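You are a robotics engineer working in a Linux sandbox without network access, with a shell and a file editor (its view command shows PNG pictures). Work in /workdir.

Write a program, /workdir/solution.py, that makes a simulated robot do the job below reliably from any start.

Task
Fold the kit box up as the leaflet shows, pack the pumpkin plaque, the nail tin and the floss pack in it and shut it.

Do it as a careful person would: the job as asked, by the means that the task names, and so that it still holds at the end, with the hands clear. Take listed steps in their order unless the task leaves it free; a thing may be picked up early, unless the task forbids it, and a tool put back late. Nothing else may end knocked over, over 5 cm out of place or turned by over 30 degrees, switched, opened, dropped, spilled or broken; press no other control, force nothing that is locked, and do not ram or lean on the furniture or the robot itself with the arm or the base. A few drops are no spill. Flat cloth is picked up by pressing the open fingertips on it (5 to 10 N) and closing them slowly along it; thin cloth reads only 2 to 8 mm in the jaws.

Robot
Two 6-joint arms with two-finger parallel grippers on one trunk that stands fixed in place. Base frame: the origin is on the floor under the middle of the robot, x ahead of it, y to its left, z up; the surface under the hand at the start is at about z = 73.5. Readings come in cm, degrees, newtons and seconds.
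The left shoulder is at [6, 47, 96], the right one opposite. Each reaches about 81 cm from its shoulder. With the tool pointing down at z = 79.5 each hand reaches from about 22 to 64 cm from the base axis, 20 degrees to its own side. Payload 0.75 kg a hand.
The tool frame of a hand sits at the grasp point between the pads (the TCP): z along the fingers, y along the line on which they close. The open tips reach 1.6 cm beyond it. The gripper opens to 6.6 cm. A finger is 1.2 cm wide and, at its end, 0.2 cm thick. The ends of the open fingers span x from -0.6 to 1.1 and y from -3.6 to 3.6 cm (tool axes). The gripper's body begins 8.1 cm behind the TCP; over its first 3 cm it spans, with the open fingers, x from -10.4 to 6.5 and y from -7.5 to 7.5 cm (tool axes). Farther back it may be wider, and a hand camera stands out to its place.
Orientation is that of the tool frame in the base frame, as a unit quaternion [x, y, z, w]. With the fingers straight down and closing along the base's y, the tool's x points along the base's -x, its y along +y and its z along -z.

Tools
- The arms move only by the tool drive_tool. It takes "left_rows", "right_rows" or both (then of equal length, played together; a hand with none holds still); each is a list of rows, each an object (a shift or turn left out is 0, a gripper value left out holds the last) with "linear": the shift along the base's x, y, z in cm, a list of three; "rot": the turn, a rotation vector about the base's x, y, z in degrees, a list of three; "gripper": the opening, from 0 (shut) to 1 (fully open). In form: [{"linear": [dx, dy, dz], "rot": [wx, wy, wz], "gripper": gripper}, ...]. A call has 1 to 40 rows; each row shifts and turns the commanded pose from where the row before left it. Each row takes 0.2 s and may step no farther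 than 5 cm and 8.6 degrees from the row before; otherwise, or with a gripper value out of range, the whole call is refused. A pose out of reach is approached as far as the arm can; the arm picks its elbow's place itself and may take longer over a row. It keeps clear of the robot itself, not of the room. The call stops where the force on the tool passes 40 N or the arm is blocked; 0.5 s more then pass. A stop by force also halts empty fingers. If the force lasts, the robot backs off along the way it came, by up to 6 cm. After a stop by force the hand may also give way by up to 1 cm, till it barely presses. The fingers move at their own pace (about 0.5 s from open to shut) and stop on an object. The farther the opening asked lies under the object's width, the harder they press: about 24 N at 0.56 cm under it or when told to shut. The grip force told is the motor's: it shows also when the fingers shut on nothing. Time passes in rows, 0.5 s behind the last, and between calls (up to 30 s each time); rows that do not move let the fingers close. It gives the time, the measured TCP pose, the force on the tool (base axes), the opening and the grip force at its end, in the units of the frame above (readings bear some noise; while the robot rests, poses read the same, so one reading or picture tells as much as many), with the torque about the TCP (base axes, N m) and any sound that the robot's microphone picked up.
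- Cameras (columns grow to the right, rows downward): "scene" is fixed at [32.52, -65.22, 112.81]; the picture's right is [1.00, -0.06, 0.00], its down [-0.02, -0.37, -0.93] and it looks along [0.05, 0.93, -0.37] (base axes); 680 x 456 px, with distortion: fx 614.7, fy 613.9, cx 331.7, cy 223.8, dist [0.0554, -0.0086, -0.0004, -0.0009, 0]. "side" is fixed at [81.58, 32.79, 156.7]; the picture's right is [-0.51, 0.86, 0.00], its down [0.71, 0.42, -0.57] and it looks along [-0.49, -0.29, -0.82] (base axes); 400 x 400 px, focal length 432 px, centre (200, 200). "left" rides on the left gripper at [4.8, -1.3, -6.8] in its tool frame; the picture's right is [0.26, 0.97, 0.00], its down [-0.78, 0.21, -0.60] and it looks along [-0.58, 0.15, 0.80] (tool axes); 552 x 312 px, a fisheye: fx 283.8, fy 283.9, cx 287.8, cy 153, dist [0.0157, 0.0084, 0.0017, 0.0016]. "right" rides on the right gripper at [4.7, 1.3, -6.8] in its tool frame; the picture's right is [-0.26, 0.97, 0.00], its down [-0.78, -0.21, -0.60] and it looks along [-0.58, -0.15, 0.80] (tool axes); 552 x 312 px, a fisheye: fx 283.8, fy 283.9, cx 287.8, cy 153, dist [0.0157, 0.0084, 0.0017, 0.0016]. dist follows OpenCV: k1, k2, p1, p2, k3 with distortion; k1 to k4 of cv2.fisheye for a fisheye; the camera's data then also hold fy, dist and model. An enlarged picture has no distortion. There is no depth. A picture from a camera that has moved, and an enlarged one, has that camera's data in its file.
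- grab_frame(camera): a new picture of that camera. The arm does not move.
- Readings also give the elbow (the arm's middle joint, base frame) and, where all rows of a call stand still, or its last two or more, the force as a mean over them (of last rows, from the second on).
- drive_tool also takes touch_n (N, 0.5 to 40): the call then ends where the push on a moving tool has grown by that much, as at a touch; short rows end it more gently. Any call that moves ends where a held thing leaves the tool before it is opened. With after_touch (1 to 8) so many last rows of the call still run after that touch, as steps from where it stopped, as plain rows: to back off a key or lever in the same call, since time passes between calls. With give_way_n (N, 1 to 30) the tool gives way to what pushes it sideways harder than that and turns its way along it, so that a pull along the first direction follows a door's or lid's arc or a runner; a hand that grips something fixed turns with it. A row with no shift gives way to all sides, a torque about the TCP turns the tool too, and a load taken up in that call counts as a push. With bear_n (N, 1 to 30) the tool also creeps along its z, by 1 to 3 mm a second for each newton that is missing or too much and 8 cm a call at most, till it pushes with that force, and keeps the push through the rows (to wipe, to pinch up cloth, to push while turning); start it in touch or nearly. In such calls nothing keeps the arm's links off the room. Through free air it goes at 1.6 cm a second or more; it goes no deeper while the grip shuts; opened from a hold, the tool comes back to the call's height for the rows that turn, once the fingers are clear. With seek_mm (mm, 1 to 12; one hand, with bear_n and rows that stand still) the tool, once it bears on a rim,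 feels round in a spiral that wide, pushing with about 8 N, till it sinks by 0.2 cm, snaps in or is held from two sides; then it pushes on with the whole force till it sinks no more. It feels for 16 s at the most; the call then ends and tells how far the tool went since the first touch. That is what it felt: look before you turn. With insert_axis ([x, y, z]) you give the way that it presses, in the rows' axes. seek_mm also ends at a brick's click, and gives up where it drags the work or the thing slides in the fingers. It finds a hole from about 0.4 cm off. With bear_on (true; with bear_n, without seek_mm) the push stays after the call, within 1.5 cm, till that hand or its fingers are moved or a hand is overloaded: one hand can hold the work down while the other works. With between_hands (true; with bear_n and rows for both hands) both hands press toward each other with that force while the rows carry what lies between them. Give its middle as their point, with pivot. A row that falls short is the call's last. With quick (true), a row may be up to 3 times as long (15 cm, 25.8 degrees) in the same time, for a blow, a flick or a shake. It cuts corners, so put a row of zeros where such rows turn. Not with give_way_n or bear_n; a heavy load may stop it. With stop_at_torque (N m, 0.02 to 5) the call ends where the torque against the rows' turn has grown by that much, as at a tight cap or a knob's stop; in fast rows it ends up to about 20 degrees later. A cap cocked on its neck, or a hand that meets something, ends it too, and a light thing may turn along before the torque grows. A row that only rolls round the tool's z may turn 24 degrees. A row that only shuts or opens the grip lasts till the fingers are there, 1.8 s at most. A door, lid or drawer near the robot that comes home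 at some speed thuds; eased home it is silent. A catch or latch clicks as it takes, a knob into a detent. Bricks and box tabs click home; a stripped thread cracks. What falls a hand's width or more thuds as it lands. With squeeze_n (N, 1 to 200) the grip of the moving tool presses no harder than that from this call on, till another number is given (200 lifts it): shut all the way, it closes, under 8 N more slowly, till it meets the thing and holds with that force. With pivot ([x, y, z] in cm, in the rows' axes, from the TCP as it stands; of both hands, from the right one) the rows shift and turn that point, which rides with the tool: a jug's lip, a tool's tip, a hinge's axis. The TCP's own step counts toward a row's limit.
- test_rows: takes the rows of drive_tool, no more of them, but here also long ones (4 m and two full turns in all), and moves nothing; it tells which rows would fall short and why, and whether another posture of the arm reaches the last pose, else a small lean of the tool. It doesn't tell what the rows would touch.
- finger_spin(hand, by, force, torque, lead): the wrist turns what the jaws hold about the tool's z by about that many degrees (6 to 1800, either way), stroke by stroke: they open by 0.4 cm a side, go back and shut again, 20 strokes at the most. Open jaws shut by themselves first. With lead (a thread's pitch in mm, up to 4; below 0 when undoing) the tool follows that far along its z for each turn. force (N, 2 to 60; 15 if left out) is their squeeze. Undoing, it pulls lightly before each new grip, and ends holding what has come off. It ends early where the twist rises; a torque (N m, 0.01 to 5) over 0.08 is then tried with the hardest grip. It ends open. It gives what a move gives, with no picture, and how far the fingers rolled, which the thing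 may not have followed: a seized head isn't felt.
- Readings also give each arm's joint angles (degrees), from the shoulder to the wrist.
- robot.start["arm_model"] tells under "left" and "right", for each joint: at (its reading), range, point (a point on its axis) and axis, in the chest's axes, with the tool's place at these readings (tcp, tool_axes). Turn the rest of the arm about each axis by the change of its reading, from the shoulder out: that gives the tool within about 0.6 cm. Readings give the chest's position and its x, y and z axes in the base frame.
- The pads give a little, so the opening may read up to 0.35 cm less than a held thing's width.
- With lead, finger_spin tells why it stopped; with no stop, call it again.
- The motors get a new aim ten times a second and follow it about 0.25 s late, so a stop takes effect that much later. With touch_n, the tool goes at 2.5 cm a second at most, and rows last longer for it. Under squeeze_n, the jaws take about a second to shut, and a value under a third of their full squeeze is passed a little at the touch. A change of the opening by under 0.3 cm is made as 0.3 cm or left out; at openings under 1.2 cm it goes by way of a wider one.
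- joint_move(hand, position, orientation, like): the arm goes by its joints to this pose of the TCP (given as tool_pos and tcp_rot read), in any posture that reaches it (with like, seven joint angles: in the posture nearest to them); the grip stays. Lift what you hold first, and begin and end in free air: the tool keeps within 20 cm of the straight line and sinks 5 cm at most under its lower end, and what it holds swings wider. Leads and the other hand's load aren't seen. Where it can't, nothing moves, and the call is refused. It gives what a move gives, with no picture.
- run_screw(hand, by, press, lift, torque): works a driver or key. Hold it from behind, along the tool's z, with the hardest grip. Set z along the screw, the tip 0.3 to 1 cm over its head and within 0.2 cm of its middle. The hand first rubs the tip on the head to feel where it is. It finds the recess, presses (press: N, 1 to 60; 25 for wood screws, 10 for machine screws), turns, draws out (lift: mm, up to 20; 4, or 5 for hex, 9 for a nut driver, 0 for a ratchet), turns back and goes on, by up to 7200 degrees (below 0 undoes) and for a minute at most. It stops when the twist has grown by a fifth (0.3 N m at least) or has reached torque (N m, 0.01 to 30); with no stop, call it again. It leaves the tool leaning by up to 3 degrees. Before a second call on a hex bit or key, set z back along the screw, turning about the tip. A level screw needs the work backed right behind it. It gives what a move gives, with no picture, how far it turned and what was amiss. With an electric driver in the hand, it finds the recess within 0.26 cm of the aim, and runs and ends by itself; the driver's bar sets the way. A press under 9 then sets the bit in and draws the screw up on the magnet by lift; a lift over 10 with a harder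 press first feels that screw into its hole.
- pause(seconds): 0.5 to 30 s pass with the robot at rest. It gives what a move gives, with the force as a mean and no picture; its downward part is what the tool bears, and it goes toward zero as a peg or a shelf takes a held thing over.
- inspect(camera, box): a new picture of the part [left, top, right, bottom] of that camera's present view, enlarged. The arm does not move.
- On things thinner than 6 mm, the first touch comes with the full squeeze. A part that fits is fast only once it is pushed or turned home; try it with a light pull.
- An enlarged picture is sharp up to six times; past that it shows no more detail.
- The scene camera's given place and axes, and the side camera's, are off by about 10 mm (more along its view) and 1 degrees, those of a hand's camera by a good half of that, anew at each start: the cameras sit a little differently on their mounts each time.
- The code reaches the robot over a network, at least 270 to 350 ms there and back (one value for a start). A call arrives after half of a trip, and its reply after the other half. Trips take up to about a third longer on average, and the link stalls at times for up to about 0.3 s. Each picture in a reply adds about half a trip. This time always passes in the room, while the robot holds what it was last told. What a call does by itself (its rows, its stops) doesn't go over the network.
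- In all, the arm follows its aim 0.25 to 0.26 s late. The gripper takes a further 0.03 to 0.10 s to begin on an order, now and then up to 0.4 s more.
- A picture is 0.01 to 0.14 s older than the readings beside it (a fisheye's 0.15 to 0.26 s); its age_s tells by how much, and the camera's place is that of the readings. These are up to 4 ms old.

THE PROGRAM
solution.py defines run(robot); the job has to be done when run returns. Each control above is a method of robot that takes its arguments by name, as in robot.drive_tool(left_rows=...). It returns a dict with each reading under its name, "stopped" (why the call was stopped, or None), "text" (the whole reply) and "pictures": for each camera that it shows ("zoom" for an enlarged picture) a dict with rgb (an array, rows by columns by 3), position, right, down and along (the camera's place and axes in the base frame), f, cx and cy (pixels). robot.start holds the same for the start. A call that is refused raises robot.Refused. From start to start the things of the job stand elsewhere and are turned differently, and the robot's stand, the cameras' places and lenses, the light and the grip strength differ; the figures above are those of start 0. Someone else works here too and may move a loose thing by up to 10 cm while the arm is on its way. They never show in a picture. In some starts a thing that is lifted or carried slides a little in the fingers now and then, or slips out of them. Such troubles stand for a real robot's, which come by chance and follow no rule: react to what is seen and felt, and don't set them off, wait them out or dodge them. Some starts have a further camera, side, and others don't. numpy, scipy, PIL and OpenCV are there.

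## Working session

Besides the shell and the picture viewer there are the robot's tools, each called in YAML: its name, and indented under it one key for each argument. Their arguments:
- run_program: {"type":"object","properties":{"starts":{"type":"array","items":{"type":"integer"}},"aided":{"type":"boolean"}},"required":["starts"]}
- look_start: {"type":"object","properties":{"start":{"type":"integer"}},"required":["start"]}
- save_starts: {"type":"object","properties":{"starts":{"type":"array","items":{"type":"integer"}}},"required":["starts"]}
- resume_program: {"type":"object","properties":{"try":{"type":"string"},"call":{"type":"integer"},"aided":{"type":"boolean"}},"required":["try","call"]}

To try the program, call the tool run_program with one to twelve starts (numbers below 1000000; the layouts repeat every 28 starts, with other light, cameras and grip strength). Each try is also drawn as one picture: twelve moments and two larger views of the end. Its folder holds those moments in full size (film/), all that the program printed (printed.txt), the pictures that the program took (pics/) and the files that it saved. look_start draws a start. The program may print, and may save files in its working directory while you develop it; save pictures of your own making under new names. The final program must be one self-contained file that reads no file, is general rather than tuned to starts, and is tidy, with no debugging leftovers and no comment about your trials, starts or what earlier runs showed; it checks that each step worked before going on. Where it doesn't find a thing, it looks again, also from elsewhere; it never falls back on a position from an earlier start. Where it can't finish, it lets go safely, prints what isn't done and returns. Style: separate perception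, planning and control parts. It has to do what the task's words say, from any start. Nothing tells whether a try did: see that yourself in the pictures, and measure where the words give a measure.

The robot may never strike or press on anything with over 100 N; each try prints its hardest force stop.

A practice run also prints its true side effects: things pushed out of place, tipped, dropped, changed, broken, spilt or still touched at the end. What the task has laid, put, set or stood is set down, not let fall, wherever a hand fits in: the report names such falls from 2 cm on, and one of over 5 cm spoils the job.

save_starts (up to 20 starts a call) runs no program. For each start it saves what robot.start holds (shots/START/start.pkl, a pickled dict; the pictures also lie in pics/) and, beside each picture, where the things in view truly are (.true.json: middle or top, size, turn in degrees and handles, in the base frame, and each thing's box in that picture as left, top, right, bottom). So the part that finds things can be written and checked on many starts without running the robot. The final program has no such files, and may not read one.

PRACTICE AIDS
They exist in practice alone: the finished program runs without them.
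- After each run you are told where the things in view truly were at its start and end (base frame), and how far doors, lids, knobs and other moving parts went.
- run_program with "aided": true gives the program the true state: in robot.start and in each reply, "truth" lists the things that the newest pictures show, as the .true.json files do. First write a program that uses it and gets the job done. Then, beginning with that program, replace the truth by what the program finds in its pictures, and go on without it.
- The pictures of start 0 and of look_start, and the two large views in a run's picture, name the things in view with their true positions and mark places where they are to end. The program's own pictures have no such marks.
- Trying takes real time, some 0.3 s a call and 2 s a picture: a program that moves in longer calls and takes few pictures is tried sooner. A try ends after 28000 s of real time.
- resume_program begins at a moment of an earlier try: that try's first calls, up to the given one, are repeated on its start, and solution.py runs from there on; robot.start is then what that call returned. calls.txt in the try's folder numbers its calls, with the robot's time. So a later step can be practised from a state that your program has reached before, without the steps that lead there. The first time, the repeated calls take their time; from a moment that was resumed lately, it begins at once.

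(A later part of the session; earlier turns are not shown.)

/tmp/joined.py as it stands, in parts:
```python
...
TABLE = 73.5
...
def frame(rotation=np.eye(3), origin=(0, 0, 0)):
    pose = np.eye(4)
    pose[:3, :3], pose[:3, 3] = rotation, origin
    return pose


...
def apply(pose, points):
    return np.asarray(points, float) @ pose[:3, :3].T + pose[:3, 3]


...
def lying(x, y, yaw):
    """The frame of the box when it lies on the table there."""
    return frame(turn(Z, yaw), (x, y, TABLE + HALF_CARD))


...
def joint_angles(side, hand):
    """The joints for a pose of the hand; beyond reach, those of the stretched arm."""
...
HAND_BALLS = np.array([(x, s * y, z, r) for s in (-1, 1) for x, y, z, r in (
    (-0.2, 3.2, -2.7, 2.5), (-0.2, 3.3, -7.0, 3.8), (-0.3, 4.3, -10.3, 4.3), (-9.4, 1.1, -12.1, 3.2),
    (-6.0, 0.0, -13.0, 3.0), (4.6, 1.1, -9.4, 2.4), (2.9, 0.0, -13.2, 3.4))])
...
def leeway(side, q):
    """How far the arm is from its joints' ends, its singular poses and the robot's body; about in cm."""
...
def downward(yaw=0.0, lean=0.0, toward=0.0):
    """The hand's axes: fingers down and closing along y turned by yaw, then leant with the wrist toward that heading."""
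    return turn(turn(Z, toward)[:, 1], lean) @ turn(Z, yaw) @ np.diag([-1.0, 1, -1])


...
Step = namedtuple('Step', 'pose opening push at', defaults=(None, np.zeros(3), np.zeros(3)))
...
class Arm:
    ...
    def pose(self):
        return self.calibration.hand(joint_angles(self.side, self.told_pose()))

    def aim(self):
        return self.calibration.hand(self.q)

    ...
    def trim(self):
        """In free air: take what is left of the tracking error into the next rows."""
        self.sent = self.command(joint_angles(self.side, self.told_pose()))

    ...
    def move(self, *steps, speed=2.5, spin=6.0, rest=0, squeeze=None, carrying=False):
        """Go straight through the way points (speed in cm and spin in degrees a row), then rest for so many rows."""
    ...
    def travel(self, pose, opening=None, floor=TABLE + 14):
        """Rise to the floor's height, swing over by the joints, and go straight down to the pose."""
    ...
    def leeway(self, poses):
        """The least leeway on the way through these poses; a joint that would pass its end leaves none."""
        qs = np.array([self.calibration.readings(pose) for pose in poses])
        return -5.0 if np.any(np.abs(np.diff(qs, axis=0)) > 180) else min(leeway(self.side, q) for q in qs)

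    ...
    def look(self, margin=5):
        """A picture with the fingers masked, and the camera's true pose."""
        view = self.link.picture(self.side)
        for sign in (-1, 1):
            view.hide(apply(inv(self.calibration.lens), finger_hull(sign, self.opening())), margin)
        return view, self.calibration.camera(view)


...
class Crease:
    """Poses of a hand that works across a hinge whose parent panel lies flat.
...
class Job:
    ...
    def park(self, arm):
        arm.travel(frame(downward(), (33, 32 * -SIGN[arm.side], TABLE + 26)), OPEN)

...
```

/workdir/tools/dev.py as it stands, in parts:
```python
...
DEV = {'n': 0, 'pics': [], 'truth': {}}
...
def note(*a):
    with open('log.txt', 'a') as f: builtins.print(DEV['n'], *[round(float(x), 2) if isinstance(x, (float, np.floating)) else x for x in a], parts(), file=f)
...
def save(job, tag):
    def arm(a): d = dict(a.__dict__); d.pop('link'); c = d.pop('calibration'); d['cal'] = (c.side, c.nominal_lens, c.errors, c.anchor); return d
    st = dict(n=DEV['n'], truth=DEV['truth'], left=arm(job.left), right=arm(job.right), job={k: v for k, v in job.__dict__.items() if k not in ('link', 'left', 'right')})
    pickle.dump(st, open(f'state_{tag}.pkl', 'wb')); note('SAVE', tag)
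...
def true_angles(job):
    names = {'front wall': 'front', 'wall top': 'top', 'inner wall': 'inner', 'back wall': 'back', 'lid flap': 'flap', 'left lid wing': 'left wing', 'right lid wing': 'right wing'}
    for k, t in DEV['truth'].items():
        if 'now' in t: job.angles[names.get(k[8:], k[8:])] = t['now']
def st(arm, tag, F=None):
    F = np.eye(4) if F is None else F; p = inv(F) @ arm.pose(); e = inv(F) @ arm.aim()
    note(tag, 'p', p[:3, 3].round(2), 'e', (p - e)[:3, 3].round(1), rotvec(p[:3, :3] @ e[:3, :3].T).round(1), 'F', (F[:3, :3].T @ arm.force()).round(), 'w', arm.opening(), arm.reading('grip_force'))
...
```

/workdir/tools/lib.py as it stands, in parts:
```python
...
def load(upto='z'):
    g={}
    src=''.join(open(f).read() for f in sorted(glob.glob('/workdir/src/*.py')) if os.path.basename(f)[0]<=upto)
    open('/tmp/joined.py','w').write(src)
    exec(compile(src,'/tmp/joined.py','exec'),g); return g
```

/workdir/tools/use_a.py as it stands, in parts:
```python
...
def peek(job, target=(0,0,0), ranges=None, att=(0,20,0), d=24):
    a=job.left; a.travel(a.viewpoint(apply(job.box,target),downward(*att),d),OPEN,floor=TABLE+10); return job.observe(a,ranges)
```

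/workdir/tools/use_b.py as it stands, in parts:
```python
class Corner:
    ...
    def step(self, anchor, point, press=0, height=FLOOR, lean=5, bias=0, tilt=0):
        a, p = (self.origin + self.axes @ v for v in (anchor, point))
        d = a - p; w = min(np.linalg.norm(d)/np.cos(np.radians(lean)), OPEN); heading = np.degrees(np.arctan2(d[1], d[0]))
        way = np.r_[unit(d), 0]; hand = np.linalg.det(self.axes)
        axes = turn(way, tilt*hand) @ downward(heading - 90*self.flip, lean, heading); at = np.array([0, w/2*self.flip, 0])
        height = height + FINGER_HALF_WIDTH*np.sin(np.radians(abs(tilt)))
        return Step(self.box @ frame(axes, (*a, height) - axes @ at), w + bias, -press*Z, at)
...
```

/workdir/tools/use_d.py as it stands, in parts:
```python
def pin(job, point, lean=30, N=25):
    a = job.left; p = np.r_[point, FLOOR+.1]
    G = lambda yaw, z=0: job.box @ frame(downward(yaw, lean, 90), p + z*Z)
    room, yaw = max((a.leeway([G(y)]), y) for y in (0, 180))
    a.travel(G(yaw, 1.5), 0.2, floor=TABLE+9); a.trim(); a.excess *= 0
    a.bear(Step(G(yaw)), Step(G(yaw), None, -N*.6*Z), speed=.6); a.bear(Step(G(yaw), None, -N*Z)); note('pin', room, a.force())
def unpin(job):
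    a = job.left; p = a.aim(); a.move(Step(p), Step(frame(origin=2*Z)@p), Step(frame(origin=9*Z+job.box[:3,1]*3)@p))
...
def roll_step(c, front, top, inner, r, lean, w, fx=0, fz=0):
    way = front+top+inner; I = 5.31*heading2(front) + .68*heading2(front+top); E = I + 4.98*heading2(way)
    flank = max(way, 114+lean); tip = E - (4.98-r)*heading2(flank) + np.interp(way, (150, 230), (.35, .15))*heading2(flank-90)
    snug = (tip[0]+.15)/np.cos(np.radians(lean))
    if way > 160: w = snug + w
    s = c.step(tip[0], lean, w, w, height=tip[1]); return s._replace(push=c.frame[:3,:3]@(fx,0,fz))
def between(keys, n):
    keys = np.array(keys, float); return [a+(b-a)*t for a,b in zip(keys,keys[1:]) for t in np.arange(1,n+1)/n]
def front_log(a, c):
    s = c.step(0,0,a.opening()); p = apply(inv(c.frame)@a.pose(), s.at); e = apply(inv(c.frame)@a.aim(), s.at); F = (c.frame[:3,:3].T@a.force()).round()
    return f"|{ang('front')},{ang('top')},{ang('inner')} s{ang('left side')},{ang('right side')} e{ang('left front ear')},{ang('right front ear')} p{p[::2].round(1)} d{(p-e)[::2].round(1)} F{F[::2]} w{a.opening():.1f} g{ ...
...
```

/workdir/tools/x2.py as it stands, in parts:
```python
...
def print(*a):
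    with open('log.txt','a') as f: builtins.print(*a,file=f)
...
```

```bash
cd /workdir && Q='.be' tools/lg 1 'seen' | sed -E '/^[0-9]+ \|/s/\[[^]]*=.*$//'
```

```text
== 056_start16
372 hauled 5.19 0.22 [37.1,16.9 0 ls=76 rs=78 lfe=59 rfe=76 iw=31]
382 left front ear 1 5.54 59 76 | 97 76 w4.2/4.2 | 136 76 w2.9/3.0 | 155 69 w4.3/4.4 | 170 69 w6.2/6.3 [37.0,16.4 -1 ls=69 rs=78 lfe=170 rfe=76 iw=31]
394 right front ear -1 6.11 76 78 | 109 78 w3.7/3.7 | 137 79 w3.1/3.2 | 151 72 w4.6/4.6 | 163 72 w6.1/6.3 [37.2,16.5 0 ls=70 rs=72 lfe=93 rfe=163 iw=31]
404 hauled 4.46 0.22 [36.1,18.5 -4 ls=70 rs=76 lfe=93 rfe=91 iw=31]
410 nudge ((3.0085073584686977), -1) [35.6,18.6 -5 ls=83 rs=76 lfe=92 rfe=91 iw=31]
417 nudge ((6.691683061343696), 1) [36.9,18.4 -4 ls=83 rs=90 lfe=92 rfe=91 iw=31]
420 SAVE ready [36.3,18.5 -4 ls=83 rs=87 lfe=92 rfe=91 iw=31]
423 pin 5.7 [3.6 -3.6 24.5] [36.3,18.5 -4 ls=83 rs=87 lfe=92 rfe=91 iw=31]
423 room 2.39 -1 [36.3,18.5 -4 ls=83 rs=87 lfe=92 rfe=91 iw=31]
426 |37,9,56 s83,87 e92,91 p[-4.1 7.7] d[-0.1 -0 ] F[-6 1] w0.2 g0 
427 |74,10,58 s83,87 e92,91 p[1.6 8.4] d[0 0.2] F[-7 1] w0.2 g0 
428 |83,10,58 s83,87 e92,91 p[2.9 8.1] d[0.1 0.4] F[-7 3] w0.2 g0 
430 |40,1,33 s83,87 e92,91 p[-6.3 13.7] d[0.2 -0.2] F[-0 -2] w0.2 g0 
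440 hauled 6.53 0.21 [31.5,10.3 -10 ls=83 fw=39 rs=87 lfe=92 rfe=91 iw=33]
442 SAVE raised [31.5,10.3 -10 ls=83 fw=39 rs=87 lfe=92 rfe=91 iw=33]
445 pin 6.32 [2 -5 20.3] [31.9,10.2 -10 ls=83 fw=39 rs=90 lfe=92 rfe=91 iw=32]
445 room 1.82 1 [31.9,10.2 -10 ls=83 fw=39 rs=90 lfe=92 rfe=91 iw=32]
448 |86,11,67 s83,91 e92,91 p[3.3 7 ] d[-0.1 -0.1] F[-3 4] w5.5 g1 
449 |84,13,92 s83,91 e92,91 p[3.2 5.5] d[-0.4 -0.5] F[-5 4] w4.1 g1 
450 |87,12,113 s85,91 e89,91 p[3.1 4.1] d[-0.5 -0.5] F[-4 4] w3.8 g1 
451 |90,11,129 s86,91 e90,91 p[3.2 2.5] d[-0.4 -0.5] F[-4 3] w3.8 g1 
452 |90,14,131 s87,91 e90,91 p[3.3 1.3] d[-0.1 -0.3] F[-3 2] w3.6 g2 
453 |90,36,126 s87,90 e90,91 p[2.1 1 ] d[-0.1 -0.4] F[-5 -3] w2.2 g4 
454 |91,57,122 s88,91 e90,90 p[0.8 1 ] d[-0.2 -0.4] F[-7 -5] w0.9 g12 
455 |90,59,120 s88,91 e90,90 p[0.8 1 ] d[-0.2 -0.4] F[-7 -5] w0.9 g12 
455 SAVE pinched [31.9,10.2 -10 ls=88 fw=90 rs=91 lfe=90 wt=59 rfe=90 iw=120]
456 |90,60,120 s88,91 e90,90 p[0.7 1 ] d[-0.3 -0.4] F[1 1] w0.9 g12 
457 |90,60,119 s88,91 e90,90 p[0.7 1 ] d[-0.3 -0.4] F[3 12] w0.9 g12 
458 |90,60,119 s88,91 e90,90 p[0.7 0.8] d[-0.2 -0.6] F[6 16] w0.8 g33 
460 |90,50,115 s88,91 e90,90 p[1.9 1.2] d[0 -0.2] F[1 -4] w2.5 g0 
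461 |52,34,74 s85,91 e89,90 p[1.9 10.1] d[0.1 -0.2] F[-1 -2] w2.5 g0 
465 SAVE front [31.9,10.2 -10 ls=85 fw=52 rs=87 lfe=89 wt=34 rfe=90 iw=74]
```

```bash
cd /workdir
cat >> tools/use_d.py <<'E'
def roll_front(job):
    a = job.right; f0 = job.angles['front']; i0 = job.angles['inner']
    K = [(f0-14,0,i0,1.8,-30,3.5,0,0),(f0,0,i0,1.8,-30,3.5,0,0),(68,3,i0+4,1.7,-30,3.5,3,0),(90,4,i0+8,1.5,-30,3.5,4,0)]
    def D(c, x, z, lean, fx, fz, slack=0):
        w = (x+.15)/np.cos(np.radians(lean))+slack; return c.step(x, lean, w, w, height=z)._replace(push=c.frame[:3,:3]@(fx,0,-fz))
    L = [(1.3,7.1,-30,6,2,1.8),(2,6.8,-30,9,5,1.5),(2.7,6.2,-28,7,6,1),(3.3,5.2,-22,3,6,.3),(3.5,4.2,-14,0,5,0),(3.5,3,-6,0,5,0),(3.4,1.7,-2,0,4,0),(2.2,1.6,0,0,2,-.2),(1,1.6,2,0,0,-.3)]
    room, f = max((a.leeway([roll_step(Crease(job.box,'front',f), *w).pose for w in K]+[D(Crease(job.box,'front',f), *w).pose for w in L]), f) for f in (1,-1)); note('room', room, f)
    c = Crease(job.box,'front',f); S = lambda w: roll_step(c, *w)
    a.travel(frame(origin=5*Z)@S(K[0]).pose, 3.5); a.move(S(K[0]), rest=1); a.trim()
    a.move(*map(S,K[1:]), D(c,*L[0]), speed=.8, rest=1); note(front_log(a,c))
    for k in range(len(L)-1):
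        a.move(*[D(c,*w) for w in between(L[k:k+2],4)], rest=1); note(front_log(a,c))
    last = D(c,*L[-1]); a.move(last._replace(opening=0), rest=4); note(front_log(a,c)); save(job,'pinched')
    for N in (12,24): a.move(last._replace(opening=0, push=-N*Z), rest=2); note(front_log(a,c))
    a.move(last._replace(opening=0)); a.move(last._replace(opening=2.5), rest=2); note(front_log(a,c))
    a.move(Step(frame(origin=9*Z)@a.aim())); note(front_log(a,c))
E
cat > tools/e.py <<'E'
def experiment(job):
    pin(job,(0,2),35); roll_front(job); true_angles(job); job.park(job.right); unpin(job); peek(job); save(job,'front')
E
python3 tools/mk.py 056 raised
```

```text
/workdir/runs/056_start16/state_raised.pkl call 442
```

resume_program:
  try: "056_start16"
  call: 442
  aided: true

```text
start 16: the program ran to its end; ended at 1057 s after 24 calls; force stops 0; side effects: none; picture: runs/057_start16/film.png
truly, at the start (base frame, cm): kit box middle [35.7, 11.0, 73.6], turned 5.0 degrees; pumpkin plaque middle [47.9, -13.1, 74.3], turned -20.0 degrees; kit box inside top [35.7, 11.2, 73.8], turned 5.0 degrees; nail tin middle [25.0, -16.9, 74.3], turned -88.0 degrees; floss pack middle [33.8, -16.2, 74.3], turned 161.0 degrees; kit box left side middle [25.4, 10.2, 73.6], turned to -0.0 degrees (shut 90.0, open 0.0); kit box front wall middle [36.5, 0.7, 73.6], turned to -0.0 degrees (shut 90.0, open 0.0); kit box back wall middle [34.8, 21.3, 73.6], turned to -0.0 degrees (shut 90.0, open 0.0); string pin middle [30.8, -23.6, 75.9], turned -90.0 degrees; kit box right side middle [46.0, 11.9, 73.6], turned to -0.0 degrees (shut 90.0, open 0.0); string pin middle [26.8, -23.6, 75.9], turned -90.0 degrees; kit box left front ear middle [26.3,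 -0.1, 73.6], turned to -0.0 degrees (shut 90.0, open 0.0); string pin middle [34.8, -23.6, 75.9], turned -90.0 degrees; kit box wall top middle [36.8, -2.2, 73.6], turned to -0.0 degrees (shut 90.0, open 0.0); kit box left back ear middle [24.6, 20.4, 73.6], turned to 0.0 degrees (shut 90.0, open 0.0); string pin middle [38.8, -23.6, 75.9], turned -90.0 degrees
truly, at the end (base frame, cm): kit box middle [31.5, 10.4, 73.7], turned -10.0 degrees; pumpkin plaque middle [47.9, -13.1, 74.3], turned -20.0 degrees; kit box inside top [31.5, 10.6, 73.8], turned -10.0 degrees; nail tin middle [25.0, -16.9, 74.3], turned -88.0 degrees; floss pack middle [33.8, -16.2, 74.3], turned 161.0 degrees; kit box inner wall middle [30.1, 2.0, 79.5], turned to 72.1 degrees (shut 90.0, open 0.0); kit box left front ear middle [25.4, 4.0, 76.5], turned to 88.9 degrees (shut 90.0, open 0.0); kit box wall top middle [29.7, -0.4, 78.2], turned to 32.7 degrees (shut 90.0, open 0.0); kit box left side middle [23.7, 11.7, 76.3], turned to 85.0 degrees (shut 90.0, open 0.0); kit box right front ear middle [35.1, 2.3, 76.5], turned to 88.9 degrees (shut 90.0, open 0.0); kit box front wall middle [29.9, 1.2, 75.8], turned to 52.0 degrees (shut 90.0, open 0.0); kit box right side middle [39.2, 9.1, 76.3], turned to 86.8 degrees (shut 90.0, open 0.0); kit box left back ear middle [27.7, 20.0, 76.5], turned to 60.0 degrees (shut 90.0, open 0.0); kit box right back ear middle [37.7, 17.6, 76.5], turned to 75.1 degrees (shut 90.0, open 0.0); kit box back wall middle [33.2, 20.6, 73.6], turned to -0.0 degrees (shut 90.0, open 0.0); string pin middle [34.8, -28.4, 75.9], turned -90.0 degrees
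truly, parts that move: kit box left side turns from 90 (shut) to 0 (open) degrees: -0 at the start, -0 to 87.8 on the way, 85 at the end; kit box front wall turns from 90 (shut) to 0 (open) degrees: -0 at the start, -0 to 90.6 on the way, 52 at the end; kit box back wall turns from 90 (shut) to 0 (open) degrees: -0 at the start, -0.4 to -0 on the way, -0 at the end; kit box right side turns from 90 (shut) to 0 (open) degrees: -0 at the start, -0 to 89.6 on the way, 86.8 at the end; kit box left front ear turns from 90 (shut) to 0 (open) degrees: -0 at the start, -0 to 170.2 on the way, 88.9 at the end; kit box wall top turns from 90 (shut) to 0 (open) degrees: -0 at the start, -0 to 59.7 on the way, 32.7 at the end; kit box left back ear turns from 90 (shut) to 0 (open) degrees: 0 at the start, 0 to 60 on the way, 60 at the end; kit box right front ear turns from 90 (shut) to 0 (open) degrees: 75.8 at the start, 75.5 to 162.9 on the way, 88.9 at the end
```

```bash
cd /workdir && Q='.be' tools/lg 1 'seen' | sed -E '/^[0-9]+ \|/s/\[[^]]*=.*$//'
```

```text
== 057_start16
445 pin 5.67 [1.5 -1.8 22.7] [31.5,10.3 -10 ls=83 fw=39 rs=87 lfe=92 rfe=91 iw=33]
445 room 1.66 1 [31.5,10.3 -10 ls=83 fw=39 rs=87 lfe=92 rfe=91 iw=33]
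448 |90,5,42 s83,87 e92,91 p[1.6 7.5] d[0.3 0.4] F[-5 1] w3.5 g0 
449 |91,9,53 s83,87 e92,91 p[2.5 7.2] d[0.5 0.4] F[-6 3] w4.0 g0 
450 |91,14,67 s83,87 e92,93 p[2.9 6.4] d[0.2 0.3] F[-6 5] w4.0 g0 
451 |91,14,92 s83,87 e92,95 p[3.4 5.2] d[0.1 -0 ] F[-4 5] w4.1 g0 
452 |89,12,111 s83,87 e89,91 p[3.4 4.1] d[-0.1 -0.1] F[-3 4] w3.8 g1 
453 |90,12,119 s84,87 e90,91 p[3.6 3.2] d[0.1 0.2] F[-2 3] w3.8 g1 
454 |90,18,120 s85,87 e90,91 p[3.6 2.4] d[0.2 0.7] F[-6 10] w3.6 g3 
455 |90,33,124 s86,87 e90,90 p[2.3 2.1] d[0 0.5] F[-5 6] w2.3 g4 
456 |90,53,123 s87,87 e90,90 p[1.1 2 ] d[0 0.4] F[-11 5] w1.1 g13 
457 |90,58,121 s88,88 e90,90 p[0.9 1.9] d[-0.1 0.3] F[-9 4] w0.8 g33 
457 SAVE pinched [31.5,10.4 -10 ls=88 fw=90 rs=88 lfe=90 wt=58 rfe=90 iw=121]
458 |90,59,121 s88,88 e90,90 p[0.9 2 ] d[-0.1 0.3] F[-4 16] w0.8 g33 
459 |90,60,120 s88,88 e90,90 p[0.9 2 ] d[-0.1 0.4] F[-4 26] w0.8 g33 
461 |90,52,113 s88,88 e90,90 p[1.9 1.9] d[0.1 0.3] F[-0 0] w2.5 g0 
462 |52,33,72 s85,87 e89,89 p[1.8 10.3] d[-0 -0.3] F[1 -3] w2.5 g0 
466 SAVE front [31.5,10.4 -10 ls=85 fw=52 rs=87 lfe=89 wt=33 rfe=89 iw=72]
```

```bash
cd /workdir && cat >> tools/use_d.py <<'E'
def roll_front(job):
    a = job.right; f0 = job.angles['front']; i0 = job.angles['inner']
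    K = [(f0-14,0,i0,1.4,-30,3,0,0),(f0,0,i0,1.4,-30,3,0,0),(68,3,i0+4,1.2,-30,3,2,0),(82,3,i0+6,1.1,-30,3,3,0)]
    def D(c, x, z, lean, fx, fz, slack=0):
        w = (x+.15)/np.cos(np.radians(lean))+slack; return c.step(x, lean, w, w, height=z)._replace(push=c.frame[:3,:3]@(fx,0,-fz))
    L = [(0,6.8,-30,3,0,2.8),(.7,6.7,-30,4,1,2.2),(1.05,6.6,-30,6,3,1.8),(1.4,6.4,-30,8,6,1.4),(1.7,6.1,-30,7,9,1),(1.95,5.7,-27,4,11,.6),(2.1,5.2,-22,0,11,.2),(2.2,4.4,-14,0,9,0),(2.2,3.2,-6,0,7,0),(2.2,1.8,-2,0,5,0),(1,1.6,2,0,2,-.3)]
    room, f = max((a.leeway([roll_step(Crease(job.box,'front',f), *w).pose for w in K]+[D(Crease(job.box,'front',f), *w).pose for w in L]), f) for f in (1,-1)); note('room', room, f)
    c = Crease(job.box,'front',f); S = lambda w: roll_step(c, *w)
    a.travel(frame(origin=5*Z)@S(K[0]).pose, 3); a.move(S(K[0]), rest=1); a.trim()
    a.move(*map(S,K[1:]), D(c,*L[0]), speed=.8, rest=1); note(front_log(a,c)); bias = np.zeros(3)
    B = lambda s: s._replace(pose=frame(origin=bias)@s.pose)
    for k in range(len(L)-1):
        s = D(c,*L[k]); bias = np.clip(bias + .8*(apply(s.pose,s.at)-apply(a.pose(),s.at)), -2, 2)
        a.move(*[B(D(c,*w)) for w in between(L[k:k+2],3)], rest=1); note(front_log(a,c))
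    last = B(D(c,*L[-1])); a.move(last._replace(opening=0), rest=4); note(front_log(a,c)); save(job,'pinched')
    for N in (12,24): a.move(last._replace(opening=0, push=-N*Z), rest=2); note(front_log(a,c))
    a.move(last._replace(opening=0)); a.move(last._replace(opening=2.5), rest=2); note(front_log(a,c))
    a.move(Step(frame(origin=9*Z)@a.aim())); note(front_log(a,c))
E
python3 tools/mk.py 056 raised
```

```text
/workdir/runs/056_start16/state_raised.pkl call 442
```

resume_program:
  try: "056_start16"
  call: 442
  aided: true

```text
start 16: the program ran to its end; ended at 1061 s after 27 calls; force stops 0; side effects: none; picture: runs/058_start16/film.png
truly, at the start (base frame, cm): kit box middle [35.7, 11.0, 73.6], turned 5.0 degrees; pumpkin plaque middle [47.9, -13.1, 74.3], turned -20.0 degrees; kit box inside top [35.7, 11.2, 73.8], turned 5.0 degrees; nail tin middle [25.0, -16.9, 74.3], turned -88.0 degrees; floss pack middle [33.8, -16.2, 74.3], turned 161.0 degrees; kit box left side middle [25.4, 10.2, 73.6], turned to -0.0 degrees (shut 90.0, open 0.0); kit box front wall middle [36.5, 0.7, 73.6], turned to -0.0 degrees (shut 90.0, open 0.0); kit box back wall middle [34.8, 21.3, 73.6], turned to -0.0 degrees (shut 90.0, open 0.0); string pin middle [30.8, -23.6, 75.9], turned -90.0 degrees; kit box right side middle [46.0, 11.9, 73.6], turned to -0.0 degrees (shut 90.0, open 0.0); string pin middle [26.8, -23.6, 75.9], turned -90.0 degrees; kit box left front ear middle [26.3, -0.1, 73.6], turned to -0.0 degrees (shut 90.0, open 0.0); string pin middle [34.8, -23.6, 75.9], turned -90.0 degrees; kit box wall top middle [36.8, -2.2, 73.6], turned to -0.0 degrees (shut 90.0, open 0.0); kit box left back ear middle [24.6, 20.4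, 73.6], turned to 0.0 degrees (shut 90.0, open 0.0); string pin middle [38.8, -23.6, 75.9], turned -90.0 degrees
truly, at the end (base frame, cm): kit box middle [31.4, 9.5, 73.7], turned -10.0 degrees; pumpkin plaque middle [47.9, -13.1, 74.3], turned -20.0 degrees; kit box inside top [31.4, 9.7, 73.8], turned -10.0 degrees; nail tin middle [25.0, -16.9, 74.3], turned -88.0 degrees; floss pack middle [33.8, -16.2, 74.3], turned 161.0 degrees; kit box inner wall middle [29.9, 1.1, 79.5], turned to 73.8 degrees (shut 90.0, open 0.0); kit box wall top middle [29.5, -1.3, 78.2], turned to 32.8 degrees (shut 90.0, open 0.0); kit box left front ear middle [25.3, 3.1, 76.5], turned to 89.4 degrees (shut 90.0, open 0.0); kit box right front ear middle [34.9, 1.5, 76.5], turned to 89.4 degrees (shut 90.0, open 0.0); kit box left side middle [23.6, 10.9, 76.3], turned to 85.0 degrees (shut 90.0, open 0.0); kit box front wall middle [29.8, 0.4, 75.8], turned to 52.1 degrees (shut 90.0, open 0.0); kit box right side middle [39.1, 8.2, 76.3], turned to 86.8 degrees (shut 90.0, open 0.0); kit box left back ear middle [27.6, 19.1, 76.5], turned to 60.0 degrees (shut 90.0, open 0.0); kit box right back ear middle [37.8, 17.0, 76.5], turned to 67.9 degrees (shut 90.0, open 0.0); kit box back wall middle [33.1, 19.7, 73.7], turned to -0.1 degrees (shut 90.0, open 0.0); string pin middle [34.8, -28.4, 75.9], turned -90.0 degrees
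truly, parts that move: kit box left side turns from 90 (shut) to 0 (open) degrees: -0 at the start, -0 to 87.8 on the way, 85 at the end; kit box front wall turns from 90 (shut) to 0 (open) degrees: -0 at the start, -0 to 90.5 on the way, 52.1 at the end; kit box back wall turns from 90 (shut) to 0 (open) degrees: -0 at the start, -0.3 to 1.5 on the way, -0.1 at the end; kit box right side turns from 90 (shut) to 0 (open) degrees: -0 at the start, -0 to 87.8 on the way, 86.8 at the end; kit box left front ear turns from 90 (shut) to 0 (open) degrees: -0 at the start, -0 to 92.5 on the way, 89.4 at the end; kit box wall top turns from 90 (shut) to 0 (open) degrees: -0 at the start, -0 to 59.6 on the way, 32.8 at the end; kit box left back ear turns from 90 (shut) to 0 (open) degrees: 0 at the start, 0 to 60 on the way, 60 at the end; kit box inner wall turns from 90 (shut) to 0 (open) degrees: 32.6 at the start, 32.5 to 125.1 on the way, 73.8 at the end
```

```bash
cd /workdir && Q='.be' tools/lg 1 'seen' | sed -E '/^[0-9]+ \|/s/\[[^]]*=.*$//'
```

```text
== 058_start16
445 pin 5.67 [2.7 -4.6 21.6] [31.4,10.4 -10 ls=83 fw=39 rs=87 lfe=92 rfe=91 iw=32]
445 room 1.62 1 [31.4,10.4 -10 ls=83 fw=39 rs=87 lfe=92 rfe=91 iw=32]
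448 |85,3,37 s83,87 e92,91 p[0.4 7.4] d[0.4 0.6] F[-4 2] w3.0 g0 
449 |88,5,44 s83,87 e92,91 p[1 7.1] d[0.6 0.8] F[-4 4] w3.3 g0 
450 |90,6,48 s83,87 e92,91 p[1.4 6.9] d[0.8 1 ] F[-4 5] w3.3 g0 
451 |90,10,58 s83,87 e92,91 p[1.7 6.6] d[0.9 1.1] F[-4 6] w3.3 g1 
452 |89,13,84 s83,87 e92,91 p[1.7 5.9] d[0.9 0.9] F[-1 7] w3.1 g2 
453 |90,13,115 s84,87 e90,91 p[1.6 5.1] d[0.4 0.3] F[-2 8] w3.1 g2 
454 |90,12,118 s84,87 e90,91 p[1.8 4.8] d[0.2 0 ] F[-2 10] w2.6 g2 
455 |90,12,120 s84,87 e90,91 p[2.1 4.5] d[0.3 0.2] F[-3 6] w2.4 g2 
456 |90,15,122 s85,87 e90,91 p[2.5 3.9] d[0.5 0.8] F[-5 10] w2.4 g3 
458 |90,34,125 s87,87 e90,90 p[2.2 1.7] d[0.5 0.6] F[9 3] w2.3 g2 
459 |90,57,122 s88,88 e90,90 p[0.7 1.9] d[0.1 0.9] F[-2 -2] w0.9 g9 
460 |90,58,121 s88,88 e90,90 p[0.7 1.9] d[0.1 0.9] F[-5 -2] w0.8 g33 
460 SAVE pinched [31.4,10.1 -10 t1 ls=88 fw=90 rs=88 lfe=90 wt=58 rfe=90 iw=121]
461 |90,59,120 s88,88 e90,90 p[0.6 1.5] d[0 0.6] F[1 2] w0.8 g32 
462 |90,60,120 s88,88 e90,90 p[0.5 1.5] d[0 0.5] F[2 17] w0.8 g33 
464 |89,46,109 s88,88 e90,90 p[1.7 2.1] d[0.4 1.2] F[-2 -2] w2.5 g1 
465 |52,33,74 s85,87 e89,89 p[1.9 11 ] d[0.5 1.1] F[1 -2] w2.5 g0 
469 SAVE front [31.4,9.5 -10 ls=85 fw=52 rs=87 lfe=89 wt=33 rfe=89 iw=74]
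```

```bash
cd /workdir
cat > /tmp/g.py <<'E'
import sys; sys.path.insert(0,'tools'); import lib
g=lib.load(); globals().update(g)
def gap(A,B):
    a,b=apply(A,HAND_BALLS[:,:3]),apply(B,HAND_BALLS[:,:3])
    return (np.linalg.norm(a[:,None]-b,axis=2)-HAND_BALLS[:,3][:,None]-HAND_BALLS[:,3]).min()
def shut(P): return P
for place in ((31.5,10.5,-10),(34,9,10),(36,9,25)):
  box=lying(*place)
  for f in (1,-1):
    c=Crease(box,'front',f)
    for xr in (0,2.5,4.5):
        R=frame(origin=box[:3,0]*xr)@c.step(1,2,1,height=1.6).pose
        best=[]
        for lean in (0,10,20,30,40):
          for toward in range(60,211,15):
            for yaw in range(-180,180,15):
                L=box@frame(downward(yaw,lean,toward),(-6.2,-7.1,5.8))
                best.append((round(min(gap(L,R),leeway('left',joint_angles('left',L))),1),round(gap(L,R),1),lean,toward,yaw))
        print(place,f,xr,'roomR',round(leeway('right',joint_angles('right',R)),1),[max(b for b in best if b[2]==l) for l in (20,30,40)])
box=lying(31.5,10.3,-10); c=Crease(box,'front',1)
for y,l in ((2,35),(3,38),(1,30)): print([round(gap(box@frame(downward(0,l,90),(0,y,.3)),c.step(x,ln,w,height=z).pose),1) for x,ln,w,z in ((3.4,-2,3.6,1.6),(1,2,1,1.6),(3.6,-22,4,6))])
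E
python3 /tmp/g.py | sed 's/np.float64//g'
```

```text
(31.5, 10.5, -10) 1 0 roomR 2.5 [((-1.7), (-1.7), 20, 210, 15), ((-0.8), (-0.8), 30, 210, 15), ((-1.0), (-1.0), 40, 120, -30)]
(31.5, 10.5, -10) 1 2.5 roomR 2.0 [((-0.4), (-0.4), 20, 195, -15), ((0.1), (0.1), 30, 150, 15), ((-0.2), (-0.2), 40, 105, -180)]
(31.5, 10.5, -10) 1 4.5 roomR 1.5 [((1.0), (1.0), 20, 165, -180), ((0.6), (1.7), 30, 135, -165), ((1.0), (1.0), 40, 105, -165)]
(31.5, 10.5, -10) -1 0 roomR 2.5 [((-3.4), (-3.4), 20, 75, 45), ((-3.3), (-3.3), 30, 210, 60), ((-2.8), (-2.8), 40, 210, 45)]
(31.5, 10.5, -10) -1 2.5 roomR 2.2 [((-3.4), (-3.4), 20, 120, 120), ((-2.8), (-2.8), 30, 210, 30), ((-1.8), (-1.8), 40, 210, 30)]
(31.5, 10.5, -10) -1 4.5 roomR 1.7 [((-2.8), (-2.8), 20, 210, 15), ((-1.7), (-1.7), 30, 210, 15), ((-1.5), (-1.2), 40, 135, -30)]
(34, 9, 10) 1 0 roomR 1.8 [((-1.7), (-1.7), 20, 210, 15), ((-0.8), (-0.8), 30, 210, 15), ((-0.2), (-0.2), 40, 210, 15)]
(34, 9, 10) 1 2.5 roomR 0.2 [((-0.4), (-0.4), 20, 195, -15), ((0.7), (0.7), 30, 180, 15), ((0.9), (1.6), 40, 210, 15)]
(34, 9, 10) 1 4.5 roomR -3.7 [((1.3), (1.3), 20, 180, 150), ((1.9), (1.9), 30, 210, -15), ((1.3), (2.3), 40, 210, 30)]
(34, 9, 10) -1 0 roomR 2.1 [((-3.4), (-3.4), 20, 75, 45), ((-3.3), (-3.3), 30, 210, 60), ((-2.8), (-2.8), 40, 210, 45)]
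(34, 9, 10) -1 2.5 roomR 0.7 [((-3.4), (-3.4), 20, 120, 120), ((-2.8), (-2.8), 30, 210, 30), ((-1.8), (-1.8), 40, 210, 30)]
(34, 9, 10) -1 4.5 roomR -1.3 [((-2.8), (-2.8), 20, 210, 15), ((-1.7), (-1.7), 30, 210, 15), ((-0.6), (-0.6), 40, 210, 15)]
(36, 9, 25) 1 0 roomR -1.0 [((-1.7), (-1.7), 20, 210, 15), ((-0.8), (-0.8), 30, 210, 15), ((0.1), (0.1), 40, 195, -165)]
(36, 9, 25) 1 2.5 roomR -3.7 [((-0.4), (-0.4), 20, 195, -15), ((0.8), (0.8), 30, 195, -165), ((1.8), (1.8), 40, 180, 0)]
(36, 9, 25) 1 4.5 roomR -3.7 [((1.3), (1.3), 20, 180, 150), ((2.1), (2.1), 30, 195, -15), ((3.5), (3.5), 40, 180, 0)]
(36, 9, 25) -1 0 roomR 0.0 [((-3.4), (-3.4), 20, 75, 45), ((-3.3), (-3.3), 30, 210, 60), ((-2.8), (-2.8), 40, 135, -75)]
(36, 9, 25) -1 2.5 roomR -3.7 [((-3.4), (-3.4), 20, 120, 120), ((-2.8), (-2.8), 30, 210, 30), ((-2.0), (-2.0), 40, 195, 15)]
(36, 9, 25) -1 4.5 roomR -3.7 [((-2.8), (-2.8), 20, 210, 15), ((-1.7), (-1.7), 30, 210, 15), ((-0.6), (-0.6), 40, 195, 15)]
[(-2.1), (-1.7), (1.0)]
[(-0.5), (-0.1), (2.4)]
[(-4.0), (-3.7), (-0.6)]
```

```bash
cd /workdir && python3 - <<'E'
s=open('tools/use_d.py').read()
s=s[:s.index('def roll_front(job):')]
s+='''def roll_front(job, xr=4):
    a = job.right; f0 = job.angles['front']; i0 = job.angles['inner']
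    K = [(f0-14,0,i0,3.4,-30,5.5,0,0),(f0,0,i0,3.4,-30,5.5,0,0),(68,4,i0+8,3.4,-30,5.5,3,0),(84,6,46,3.4,-30,5.5,4,0),(88,9,60,3.3,-30,5.5,4,-2)]
    def D(c, x, z, lean, fz, slack=0):
        w = (x+.15)/np.cos(np.radians(lean))+slack; return c.step(x, lean, w, w, fz, height=z)
    L = [(3.4,7.1,-28,3,1.4),(3.6,6,-22,4,0),(3.6,4.6,-14,5,0),(3.5,3,-6,5,0),(3.4,1.8,-2,5,0),(2.2,1.7,0,3,-.2),(1,1.7,0,2,-.3)]
    c = Crease(job.box,'front',1); c.frame = frame(origin=job.box[:3,0]*xr)@c.frame; S = lambda w: roll_step(c, *w)
    note('room', a.leeway([S(w).pose for w in K]+[D(c,*w).pose for w in L]))
    a.travel(frame(origin=2*Z)@S(K[0]).pose, 5.5); a.move(S(K[0]), rest=1); a.trim()
    a.move(*map(S,K[1:]), D(c,*L[0]), speed=.8, rest=1); note(front_log(a,c))
    a.move(*[D(c,*w) for w in between(L,4)], rest=1); note(front_log(a,c))
    last = D(c,*L[-1]); a.move(last._replace(opening=0), rest=4, squeeze=15); note(front_log(a,c)); unpin(job); note(front_log(a,c)); save(job,'pinched')
    b = job.left; G = lambda z, N=0: Step(job.box@frame(downward(-180,22,165),(-6,-7.15,z)), 0, -N*Z); note('room', b.leeway([G(5.8).pose, G(9).pose]))
    b.move(Step(frame(origin=8*Z-4*job.box[:3,0]+3*job.box[:3,1])@b.aim())); b.travel(frame(origin=4*job.box[:3,1]-2*job.box[:3,0])@G(9).pose, 0, floor=TABLE+9); b.move(G(9), G(6.6), rest=1); b.trim(); b.move(G(6.4), rest=1); st(b,'over',job.box)
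    for z,N in ((5.8,5),(5.7,10),(5.6,16),(5.5,22),(5.45,28)): b.move(G(z,N), rest=2); st(b,front_log(a,c),job.box)
    b.move(G(5.6), G(9), Step(frame(origin=5*job.box[:3,1]-3*job.box[:3,0])@G(10).pose))
    a.move(last._replace(opening=2.5), rest=2); note(front_log(a,c))
    a.move(Step(frame(origin=9*Z)@a.aim())); note(front_log(a,c))
'''
open('tools/use_d.py','w').write(s)
E
cat > tools/e.py <<'E'
def experiment(job):
    pin(job,(-1,2),35); roll_front(job); true_angles(job); job.park(job.right); peek(job); save(job,'front')
E
python3 tools/mk.py 056 raised
```

```text
/workdir/runs/056_start16/state_raised.pkl call 442
```

resume_program:
  try: "056_start16"
  call: 442
  aided: true

```text
start 16: the program ran to its end; ended at 1070 s after 24 calls; force stops 0; side effects: none; picture: runs/059_start16/film.png
truly, at the start (base frame, cm): kit box middle [35.7, 11.0, 73.6], turned 5.0 degrees; pumpkin plaque middle [47.9, -13.1, 74.3], turned -20.0 degrees; kit box inside top [35.7, 11.2, 73.8], turned 5.0 degrees; nail tin middle [25.0, -16.9, 74.3], turned -88.0 degrees; floss pack middle [33.8, -16.2, 74.3], turned 161.0 degrees; kit box left side middle [25.4, 10.2, 73.6], turned to -0.0 degrees (shut 90.0, open 0.0); kit box front wall middle [36.5, 0.7, 73.6], turned to -0.0 degrees (shut 90.0, open 0.0); kit box back wall middle [34.8, 21.3, 73.6], turned to -0.0 degrees (shut 90.0, open 0.0); string pin middle [30.8, -23.6, 75.9], turned -90.0 degrees; kit box right side middle [46.0, 11.9, 73.6], turned to -0.0 degrees (shut 90.0, open 0.0); string pin middle [26.8, -23.6, 75.9], turned -90.0 degrees; kit box left front ear middle [26.3, -0.1, 73.6], turned to -0.0 degrees (shut 90.0, open 0.0); string pin middle [34.8, -23.6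, 75.9], turned -90.0 degrees; kit box wall top middle [36.8, -2.2, 73.6], turned to -0.0 degrees (shut 90.0, open 0.0); kit box left back ear middle [24.6, 20.4, 73.6], turned to 0.0 degrees (shut 90.0, open 0.0); string pin middle [38.8, -23.6, 75.9], turned -90.0 degrees
truly, at the end (base frame, cm): kit box middle [31.7, 8.1, 73.7], turned -10.0 degrees; pumpkin plaque middle [47.9, -13.1, 74.3], turned -20.0 degrees; kit box inside top [31.8, 8.3, 73.8], turned -10.0 degrees; nail tin middle [25.0, -16.9, 74.3], turned -88.0 degrees; floss pack middle [33.8, -16.2, 74.3], turned 161.0 degrees; kit box inner wall middle [30.3, -0.3, 79.6], turned to 70.9 degrees (shut 90.0, open 0.0); kit box left side middle [24.0, 9.5, 76.3], turned to 85.1 degrees (shut 90.0, open 0.0); kit box left front ear middle [25.6, 1.7, 76.5], turned to 88.6 degrees (shut 90.0, open 0.0); kit box wall top middle [29.8, -2.6, 78.2], turned to 33.3 degrees (shut 90.0, open 0.0); kit box left back ear middle [28.0, 17.7, 76.5], turned to 60.1 degrees (shut 90.0, open 0.0); kit box right front ear middle [35.3, 0.0, 76.5], turned to 88.5 degrees (shut 90.0, open 0.0); kit box front wall middle [30.1, -1.0, 75.8], turned to 52.1 degrees (shut 90.0, open 0.0); kit box right side middle [39.4, 6.8, 76.3], turned to 86.8 degrees (shut 90.0, open 0.0); kit box right back ear middle [38.0, 15.2, 76.5], turned to 75.0 degrees (shut 90.0, open 0.0); kit box back wall middle [33.5, 18.3, 73.7], turned to 0.1 degrees (shut 90.0, open 0.0); string pin middle [34.8, -28.4, 75.9], turned -90.0 degrees
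truly, parts that move: kit box left side turns from 90 (shut) to 0 (open) degrees: -0 at the start, -0 to 88 on the way, 85.1 at the end; kit box front wall turns from 90 (shut) to 0 (open) degrees: -0 at the start, -0 to 90.5 on the way, 52.1 at the end; kit box back wall turns from 90 (shut) to 0 (open) degrees: -0 at the start, -1.1 to 1 on the way, 0.1 at the end; kit box right side turns from 90 (shut) to 0 (open) degrees: -0 at the start, -0 to 88 on the way, 86.8 at the end; kit box left front ear turns from 90 (shut) to 0 (open) degrees: -0 at the start, -0 to 92.5 on the way, 88.6 at the end; kit box wall top turns from 90 (shut) to 0 (open) degrees: -0 at the start, -0 to 60.7 on the way, 33.3 at the end; kit box left back ear turns from 90 (shut) to 0 (open) degrees: 0 at the start, 0 to 60.1 on the way, 60.1 at the end; kit box inner wall turns from 90 (shut) to 0 (open) degrees: 32.6 at the start, 32.6 to 123.4 on the way, 70.9 at the end
```

```bash
cd /workdir && Q='.be' tools/lg 1 'seen' | sed -E '/^[0-9]+ \|/s/\[[^]]*=.*$//'
```

```text
== 059_start16
445 pin 5.49 [0.4 -1.9 23.6] [31.5,10.3 -10 ls=83 fw=39 rs=87 lfe=92 rfe=91 iw=33]
445 room 1.63 [31.5,10.3 -10 ls=83 fw=39 rs=87 lfe=92 rfe=91 iw=33]
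448 |86,10,66 s83,87 e92,91 p[3.4 7.2] d[-0.1 0.1] F[-4 4] w5.5 g1 
449 |90,40,123 s86,87 e90,90 p[1.6 2.7] d[0.3 1 ] F[2 7] w1.6 g23 
450 |90,53,122 s87,87 e90,90 p[1.1 2.6] d[0 0.9] F[-2 5] w1.0 g13 
451 |90,59,121 s88,88 e90,90 p[1.1 2.6] d[0.1 0.9] F[-1 0] w0.8 g14 
451 SAVE pinched [31.6,10.5 -9 t1 ls=88 fw=90 rs=88 lfe=90 wt=59 rfe=90 iw=121]
451 room 1.11 [31.6,10.5 -9 t1 ls=88 fw=90 rs=88 lfe=90 wt=59 rfe=90 iw=121]
455 over p [-5.92 -7.38 6.54] e [0.1 -0.2 0.1] [-0.4 -0.1 0.2] F [0 -2 2] w 0.0 26.1 [31.6,10.6 -9 t1 ls=88 fw=90 rs=88 lfe=90 wt=60 rfe=90 iw=120]
456 |90,60,120 s88,88 e90,90 p[1.1 2.6] d[0.1 0.9] F[-1 -0] w0.8 g14 p [-5.92 -7.33 6.02] e [0.1 -0.2 0.2] [-0.5 -0.1 0.6] F [-1 -1 5] w 0.0 25.7 
457 |90,60,120 s88,88 e90,90 p[1.1 2.6] d[0.1 0.9] F[-1 -0] w0.8 g14 p [-5.93 -7.35 5.95] e [0.1 -0.2 0.3] [-0.6 -0.1 0.1] F [-0 -1 10] w 0.0 25.7 
458 |90,60,119 s88,88 e90,90 p[1.1 2.6] d[0.1 0.9] F[-0 -1] w0.8 g14 p [-5.93 -7.29 5.94] e [0.1 -0.1 0.3] [-0.5 -0.2 0.5] F [-0 0 18] w 0.0 26.0 
459 |90,60,119 s88,88 e90,90 p[1.1 2.6] d[0.1 0.9] F[-1 -1] w0.8 g13 p [-5.92 -7.31 5.93] e [0.1 -0.2 0.4] [-0.6 -0.3 0.4] F [-0 -0 22] w 0.0 25.6 
460 |90,60,119 s88,88 e90,90 p[1.1 2.6] d[0.1 0.9] F[-1 -2] w0.8 g13 p [-5.92 -7.31 5.92] e [0.1 -0.2 0.5] [-0.5 -0.2 0.6] F [-0 -1 30] w 0.0 25.6 
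462 |88,48,106 s88,88 e90,90 p[1.9 2.6] d[0.1 0.9] F[-1 1] w2.4 g2 
463 |88,47,104 s88,88 e89,89 p[1.7 10.5] d[-0.1 -0.2] F[1 -2] w2.4 g1 
466 SAVE front [31.7,8.1 -10 ls=85 fw=52 rs=87 lfe=89 wt=33 rfe=88 iw=71]
```

```bash
cd /workdir && cat > tools/e.py <<'E'
def experiment(job):
    a=job.right; b=job.left; c = Crease(job.box,'front',1); t=DEV['truth']['kit box']; job.box=job.box@frame(origin=(0,.15,0))
    G = lambda y, z, N=0: Step(job.box@frame(downward(-180,22,165),(-6,y,z)), 0, -N*Z)
    b.move(Step(frame(origin=8*Z-4*job.box[:3,0]+3*job.box[:3,1])@b.aim())); b.travel(frame(origin=4*job.box[:3,1]-2*job.box[:3,0])@G(-7,9).pose, 0, floor=TABLE+9); b.move(G(-7,9), G(-7,6.6), rest=1); b.trim()
    for y in (-7.15,-6.95,-6.75):
        b.move(G(y,6.5), rest=1); b.trim(); b.move(G(y,6.4), rest=1); b.look()
        for z,N in ((5.8,10),(5.5,20),(5.45,30)): b.move(G(y,z,N), rest=2); st(b,front_log(a,c)[:24],job.box)
        b.move(G(y,5.7)); b.move(G(y,6.5))
    b.move(G(-7,9), Step(frame(origin=5*job.box[:3,1]-3*job.box[:3,0])@G(-7,10).pose))
    a.move(Step(a.aim(),3), rest=2); note(front_log(a,c))
E
python3 tools/mk.py 059 pinched
```

```text
/workdir/runs/059_start16/state_pinched.pkl call 451
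```

resume_program:
  try: "059_start16"
  call: 451
  aided: true

```text
start 16: the program ran to its end; ended at 1078 s after 29 calls; force stops 0; side effects: kit inner is still touched; picture: runs/060_start16/film.png
truly, at the start (base frame, cm): kit box middle [35.7, 11.0, 73.6], turned 5.0 degrees; pumpkin plaque middle [47.9, -13.1, 74.3], turned -20.0 degrees; kit box inside top [35.7, 11.2, 73.8], turned 5.0 degrees; nail tin middle [25.0, -16.9, 74.3], turned -88.0 degrees; floss pack middle [33.8, -16.2, 74.3], turned 161.0 degrees; kit box left side middle [25.4, 10.2, 73.6], turned to -0.0 degrees (shut 90.0, open 0.0); kit box front wall middle [36.5, 0.7, 73.6], turned to -0.0 degrees (shut 90.0, open 0.0); kit box back wall middle [34.8, 21.3, 73.6], turned to -0.0 degrees (shut 90.0, open 0.0); string pin middle [30.8, -23.6, 75.9], turned -90.0 degrees; kit box right side middle [46.0, 11.9, 73.6], turned to -0.0 degrees (shut 90.0, open 0.0); string pin middle [26.8, -23.6, 75.9], turned -90.0 degrees; kit box left front ear middle [26.3, -0.1, 73.6], turned to -0.0 degrees (shut 90.0, open 0.0); string pin middle [34.8, -23.6, 75.9], turned -90.0 degrees; kit box wall top middle [36.8, -2.2, 73.6], turned to -0.0 degrees (shut 90.0, open 0.0); kit box left back ear middle [24.6, 20.4, 73.6], turned to 0.0 degrees (shut 90.0, open 0.0); string pin middle [38.8, -23.6, 75.9], turned -90.0 degrees
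truly, at the end (base frame, cm): kit box middle [31.6, 10.0, 73.7], turned -9.0 degrees; pumpkin plaque middle [47.9, -13.1, 74.3], turned -20.0 degrees; kit box inside top [31.6, 10.1, 73.8], turned -9.0 degrees; nail tin middle [25.0, -16.9, 74.3], turned -88.0 degrees; floss pack middle [33.8, -16.2, 74.3], turned 161.0 degrees; kit box right front ear middle [35.1, 1.9, 76.4], turned to 89.4 degrees (shut 90.0, open 0.0); kit box inner wall middle [30.6, 4.2, 77.3], turned to 100.6 degrees (shut 90.0, open 0.0); kit box wall top middle [30.3, 2.4, 79.2], turned to 45.7 degrees (shut 90.0, open 0.0); kit box front wall middle [30.3, 2.3, 76.3], turned to 87.5 degrees (shut 90.0, open 0.0); kit box right side middle [39.2, 8.7, 76.3], turned to 87.8 degrees (shut 90.0, open 0.0); kit box left side middle [23.9, 11.2, 76.3], turned to 87.8 degrees (shut 90.0, open 0.0); kit box left front ear middle [25.6, 3.5, 76.4], turned to 89.4 degrees (shut 90.0, open 0.0); kit box left back ear middle [27.9, 19.5, 76.4], turned to 60.0 degrees (shut 90.0, open 0.0); kit box right back ear middle [37.7, 17.1, 76.4], turned to 75.1 degrees (shut 90.0, open 0.0); kit box back wall middle [33.3, 20.1, 73.6], turned to -0.0 degrees (shut 90.0, open 0.0); kit box left lid wing middle [25.8, 31.6, 73.7], turned to 0.1 degrees (shut 90.0, open 0.0)
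truly, parts that move: kit box left side turns from 90 (shut) to 0 (open) degrees: -0 at the start, -0 to 88 on the way, 87.8 at the end; kit box front wall turns from 90 (shut) to 0 (open) degrees: -0 at the start, -0 to 90.5 on the way, 87.5 at the end; kit box back wall turns from 90 (shut) to 0 (open) degrees: -0 at the start, -1.1 to -0 on the way, -0 at the end; kit box right side turns from 90 (shut) to 0 (open) degrees: -0 at the start, -0 to 88 on the way, 87.8 at the end; kit box left front ear turns from 90 (shut) to 0 (open) degrees: -0 at the start, -0 to 92.5 on the way, 89.4 at the end; kit box wall top turns from 90 (shut) to 0 (open) degrees: -0 at the start, -0 to 60.1 on the way, 45.7 at the end; kit box left back ear turns from 90 (shut) to 0 (open) degrees: 0 at the start, 0 to 60 on the way, 60 at the end; kit box inner wall turns from 90 (shut) to 0 (open) degrees: 32.6 at the start, 32.6 to 123.4 on the way, 100.6 at the end
```

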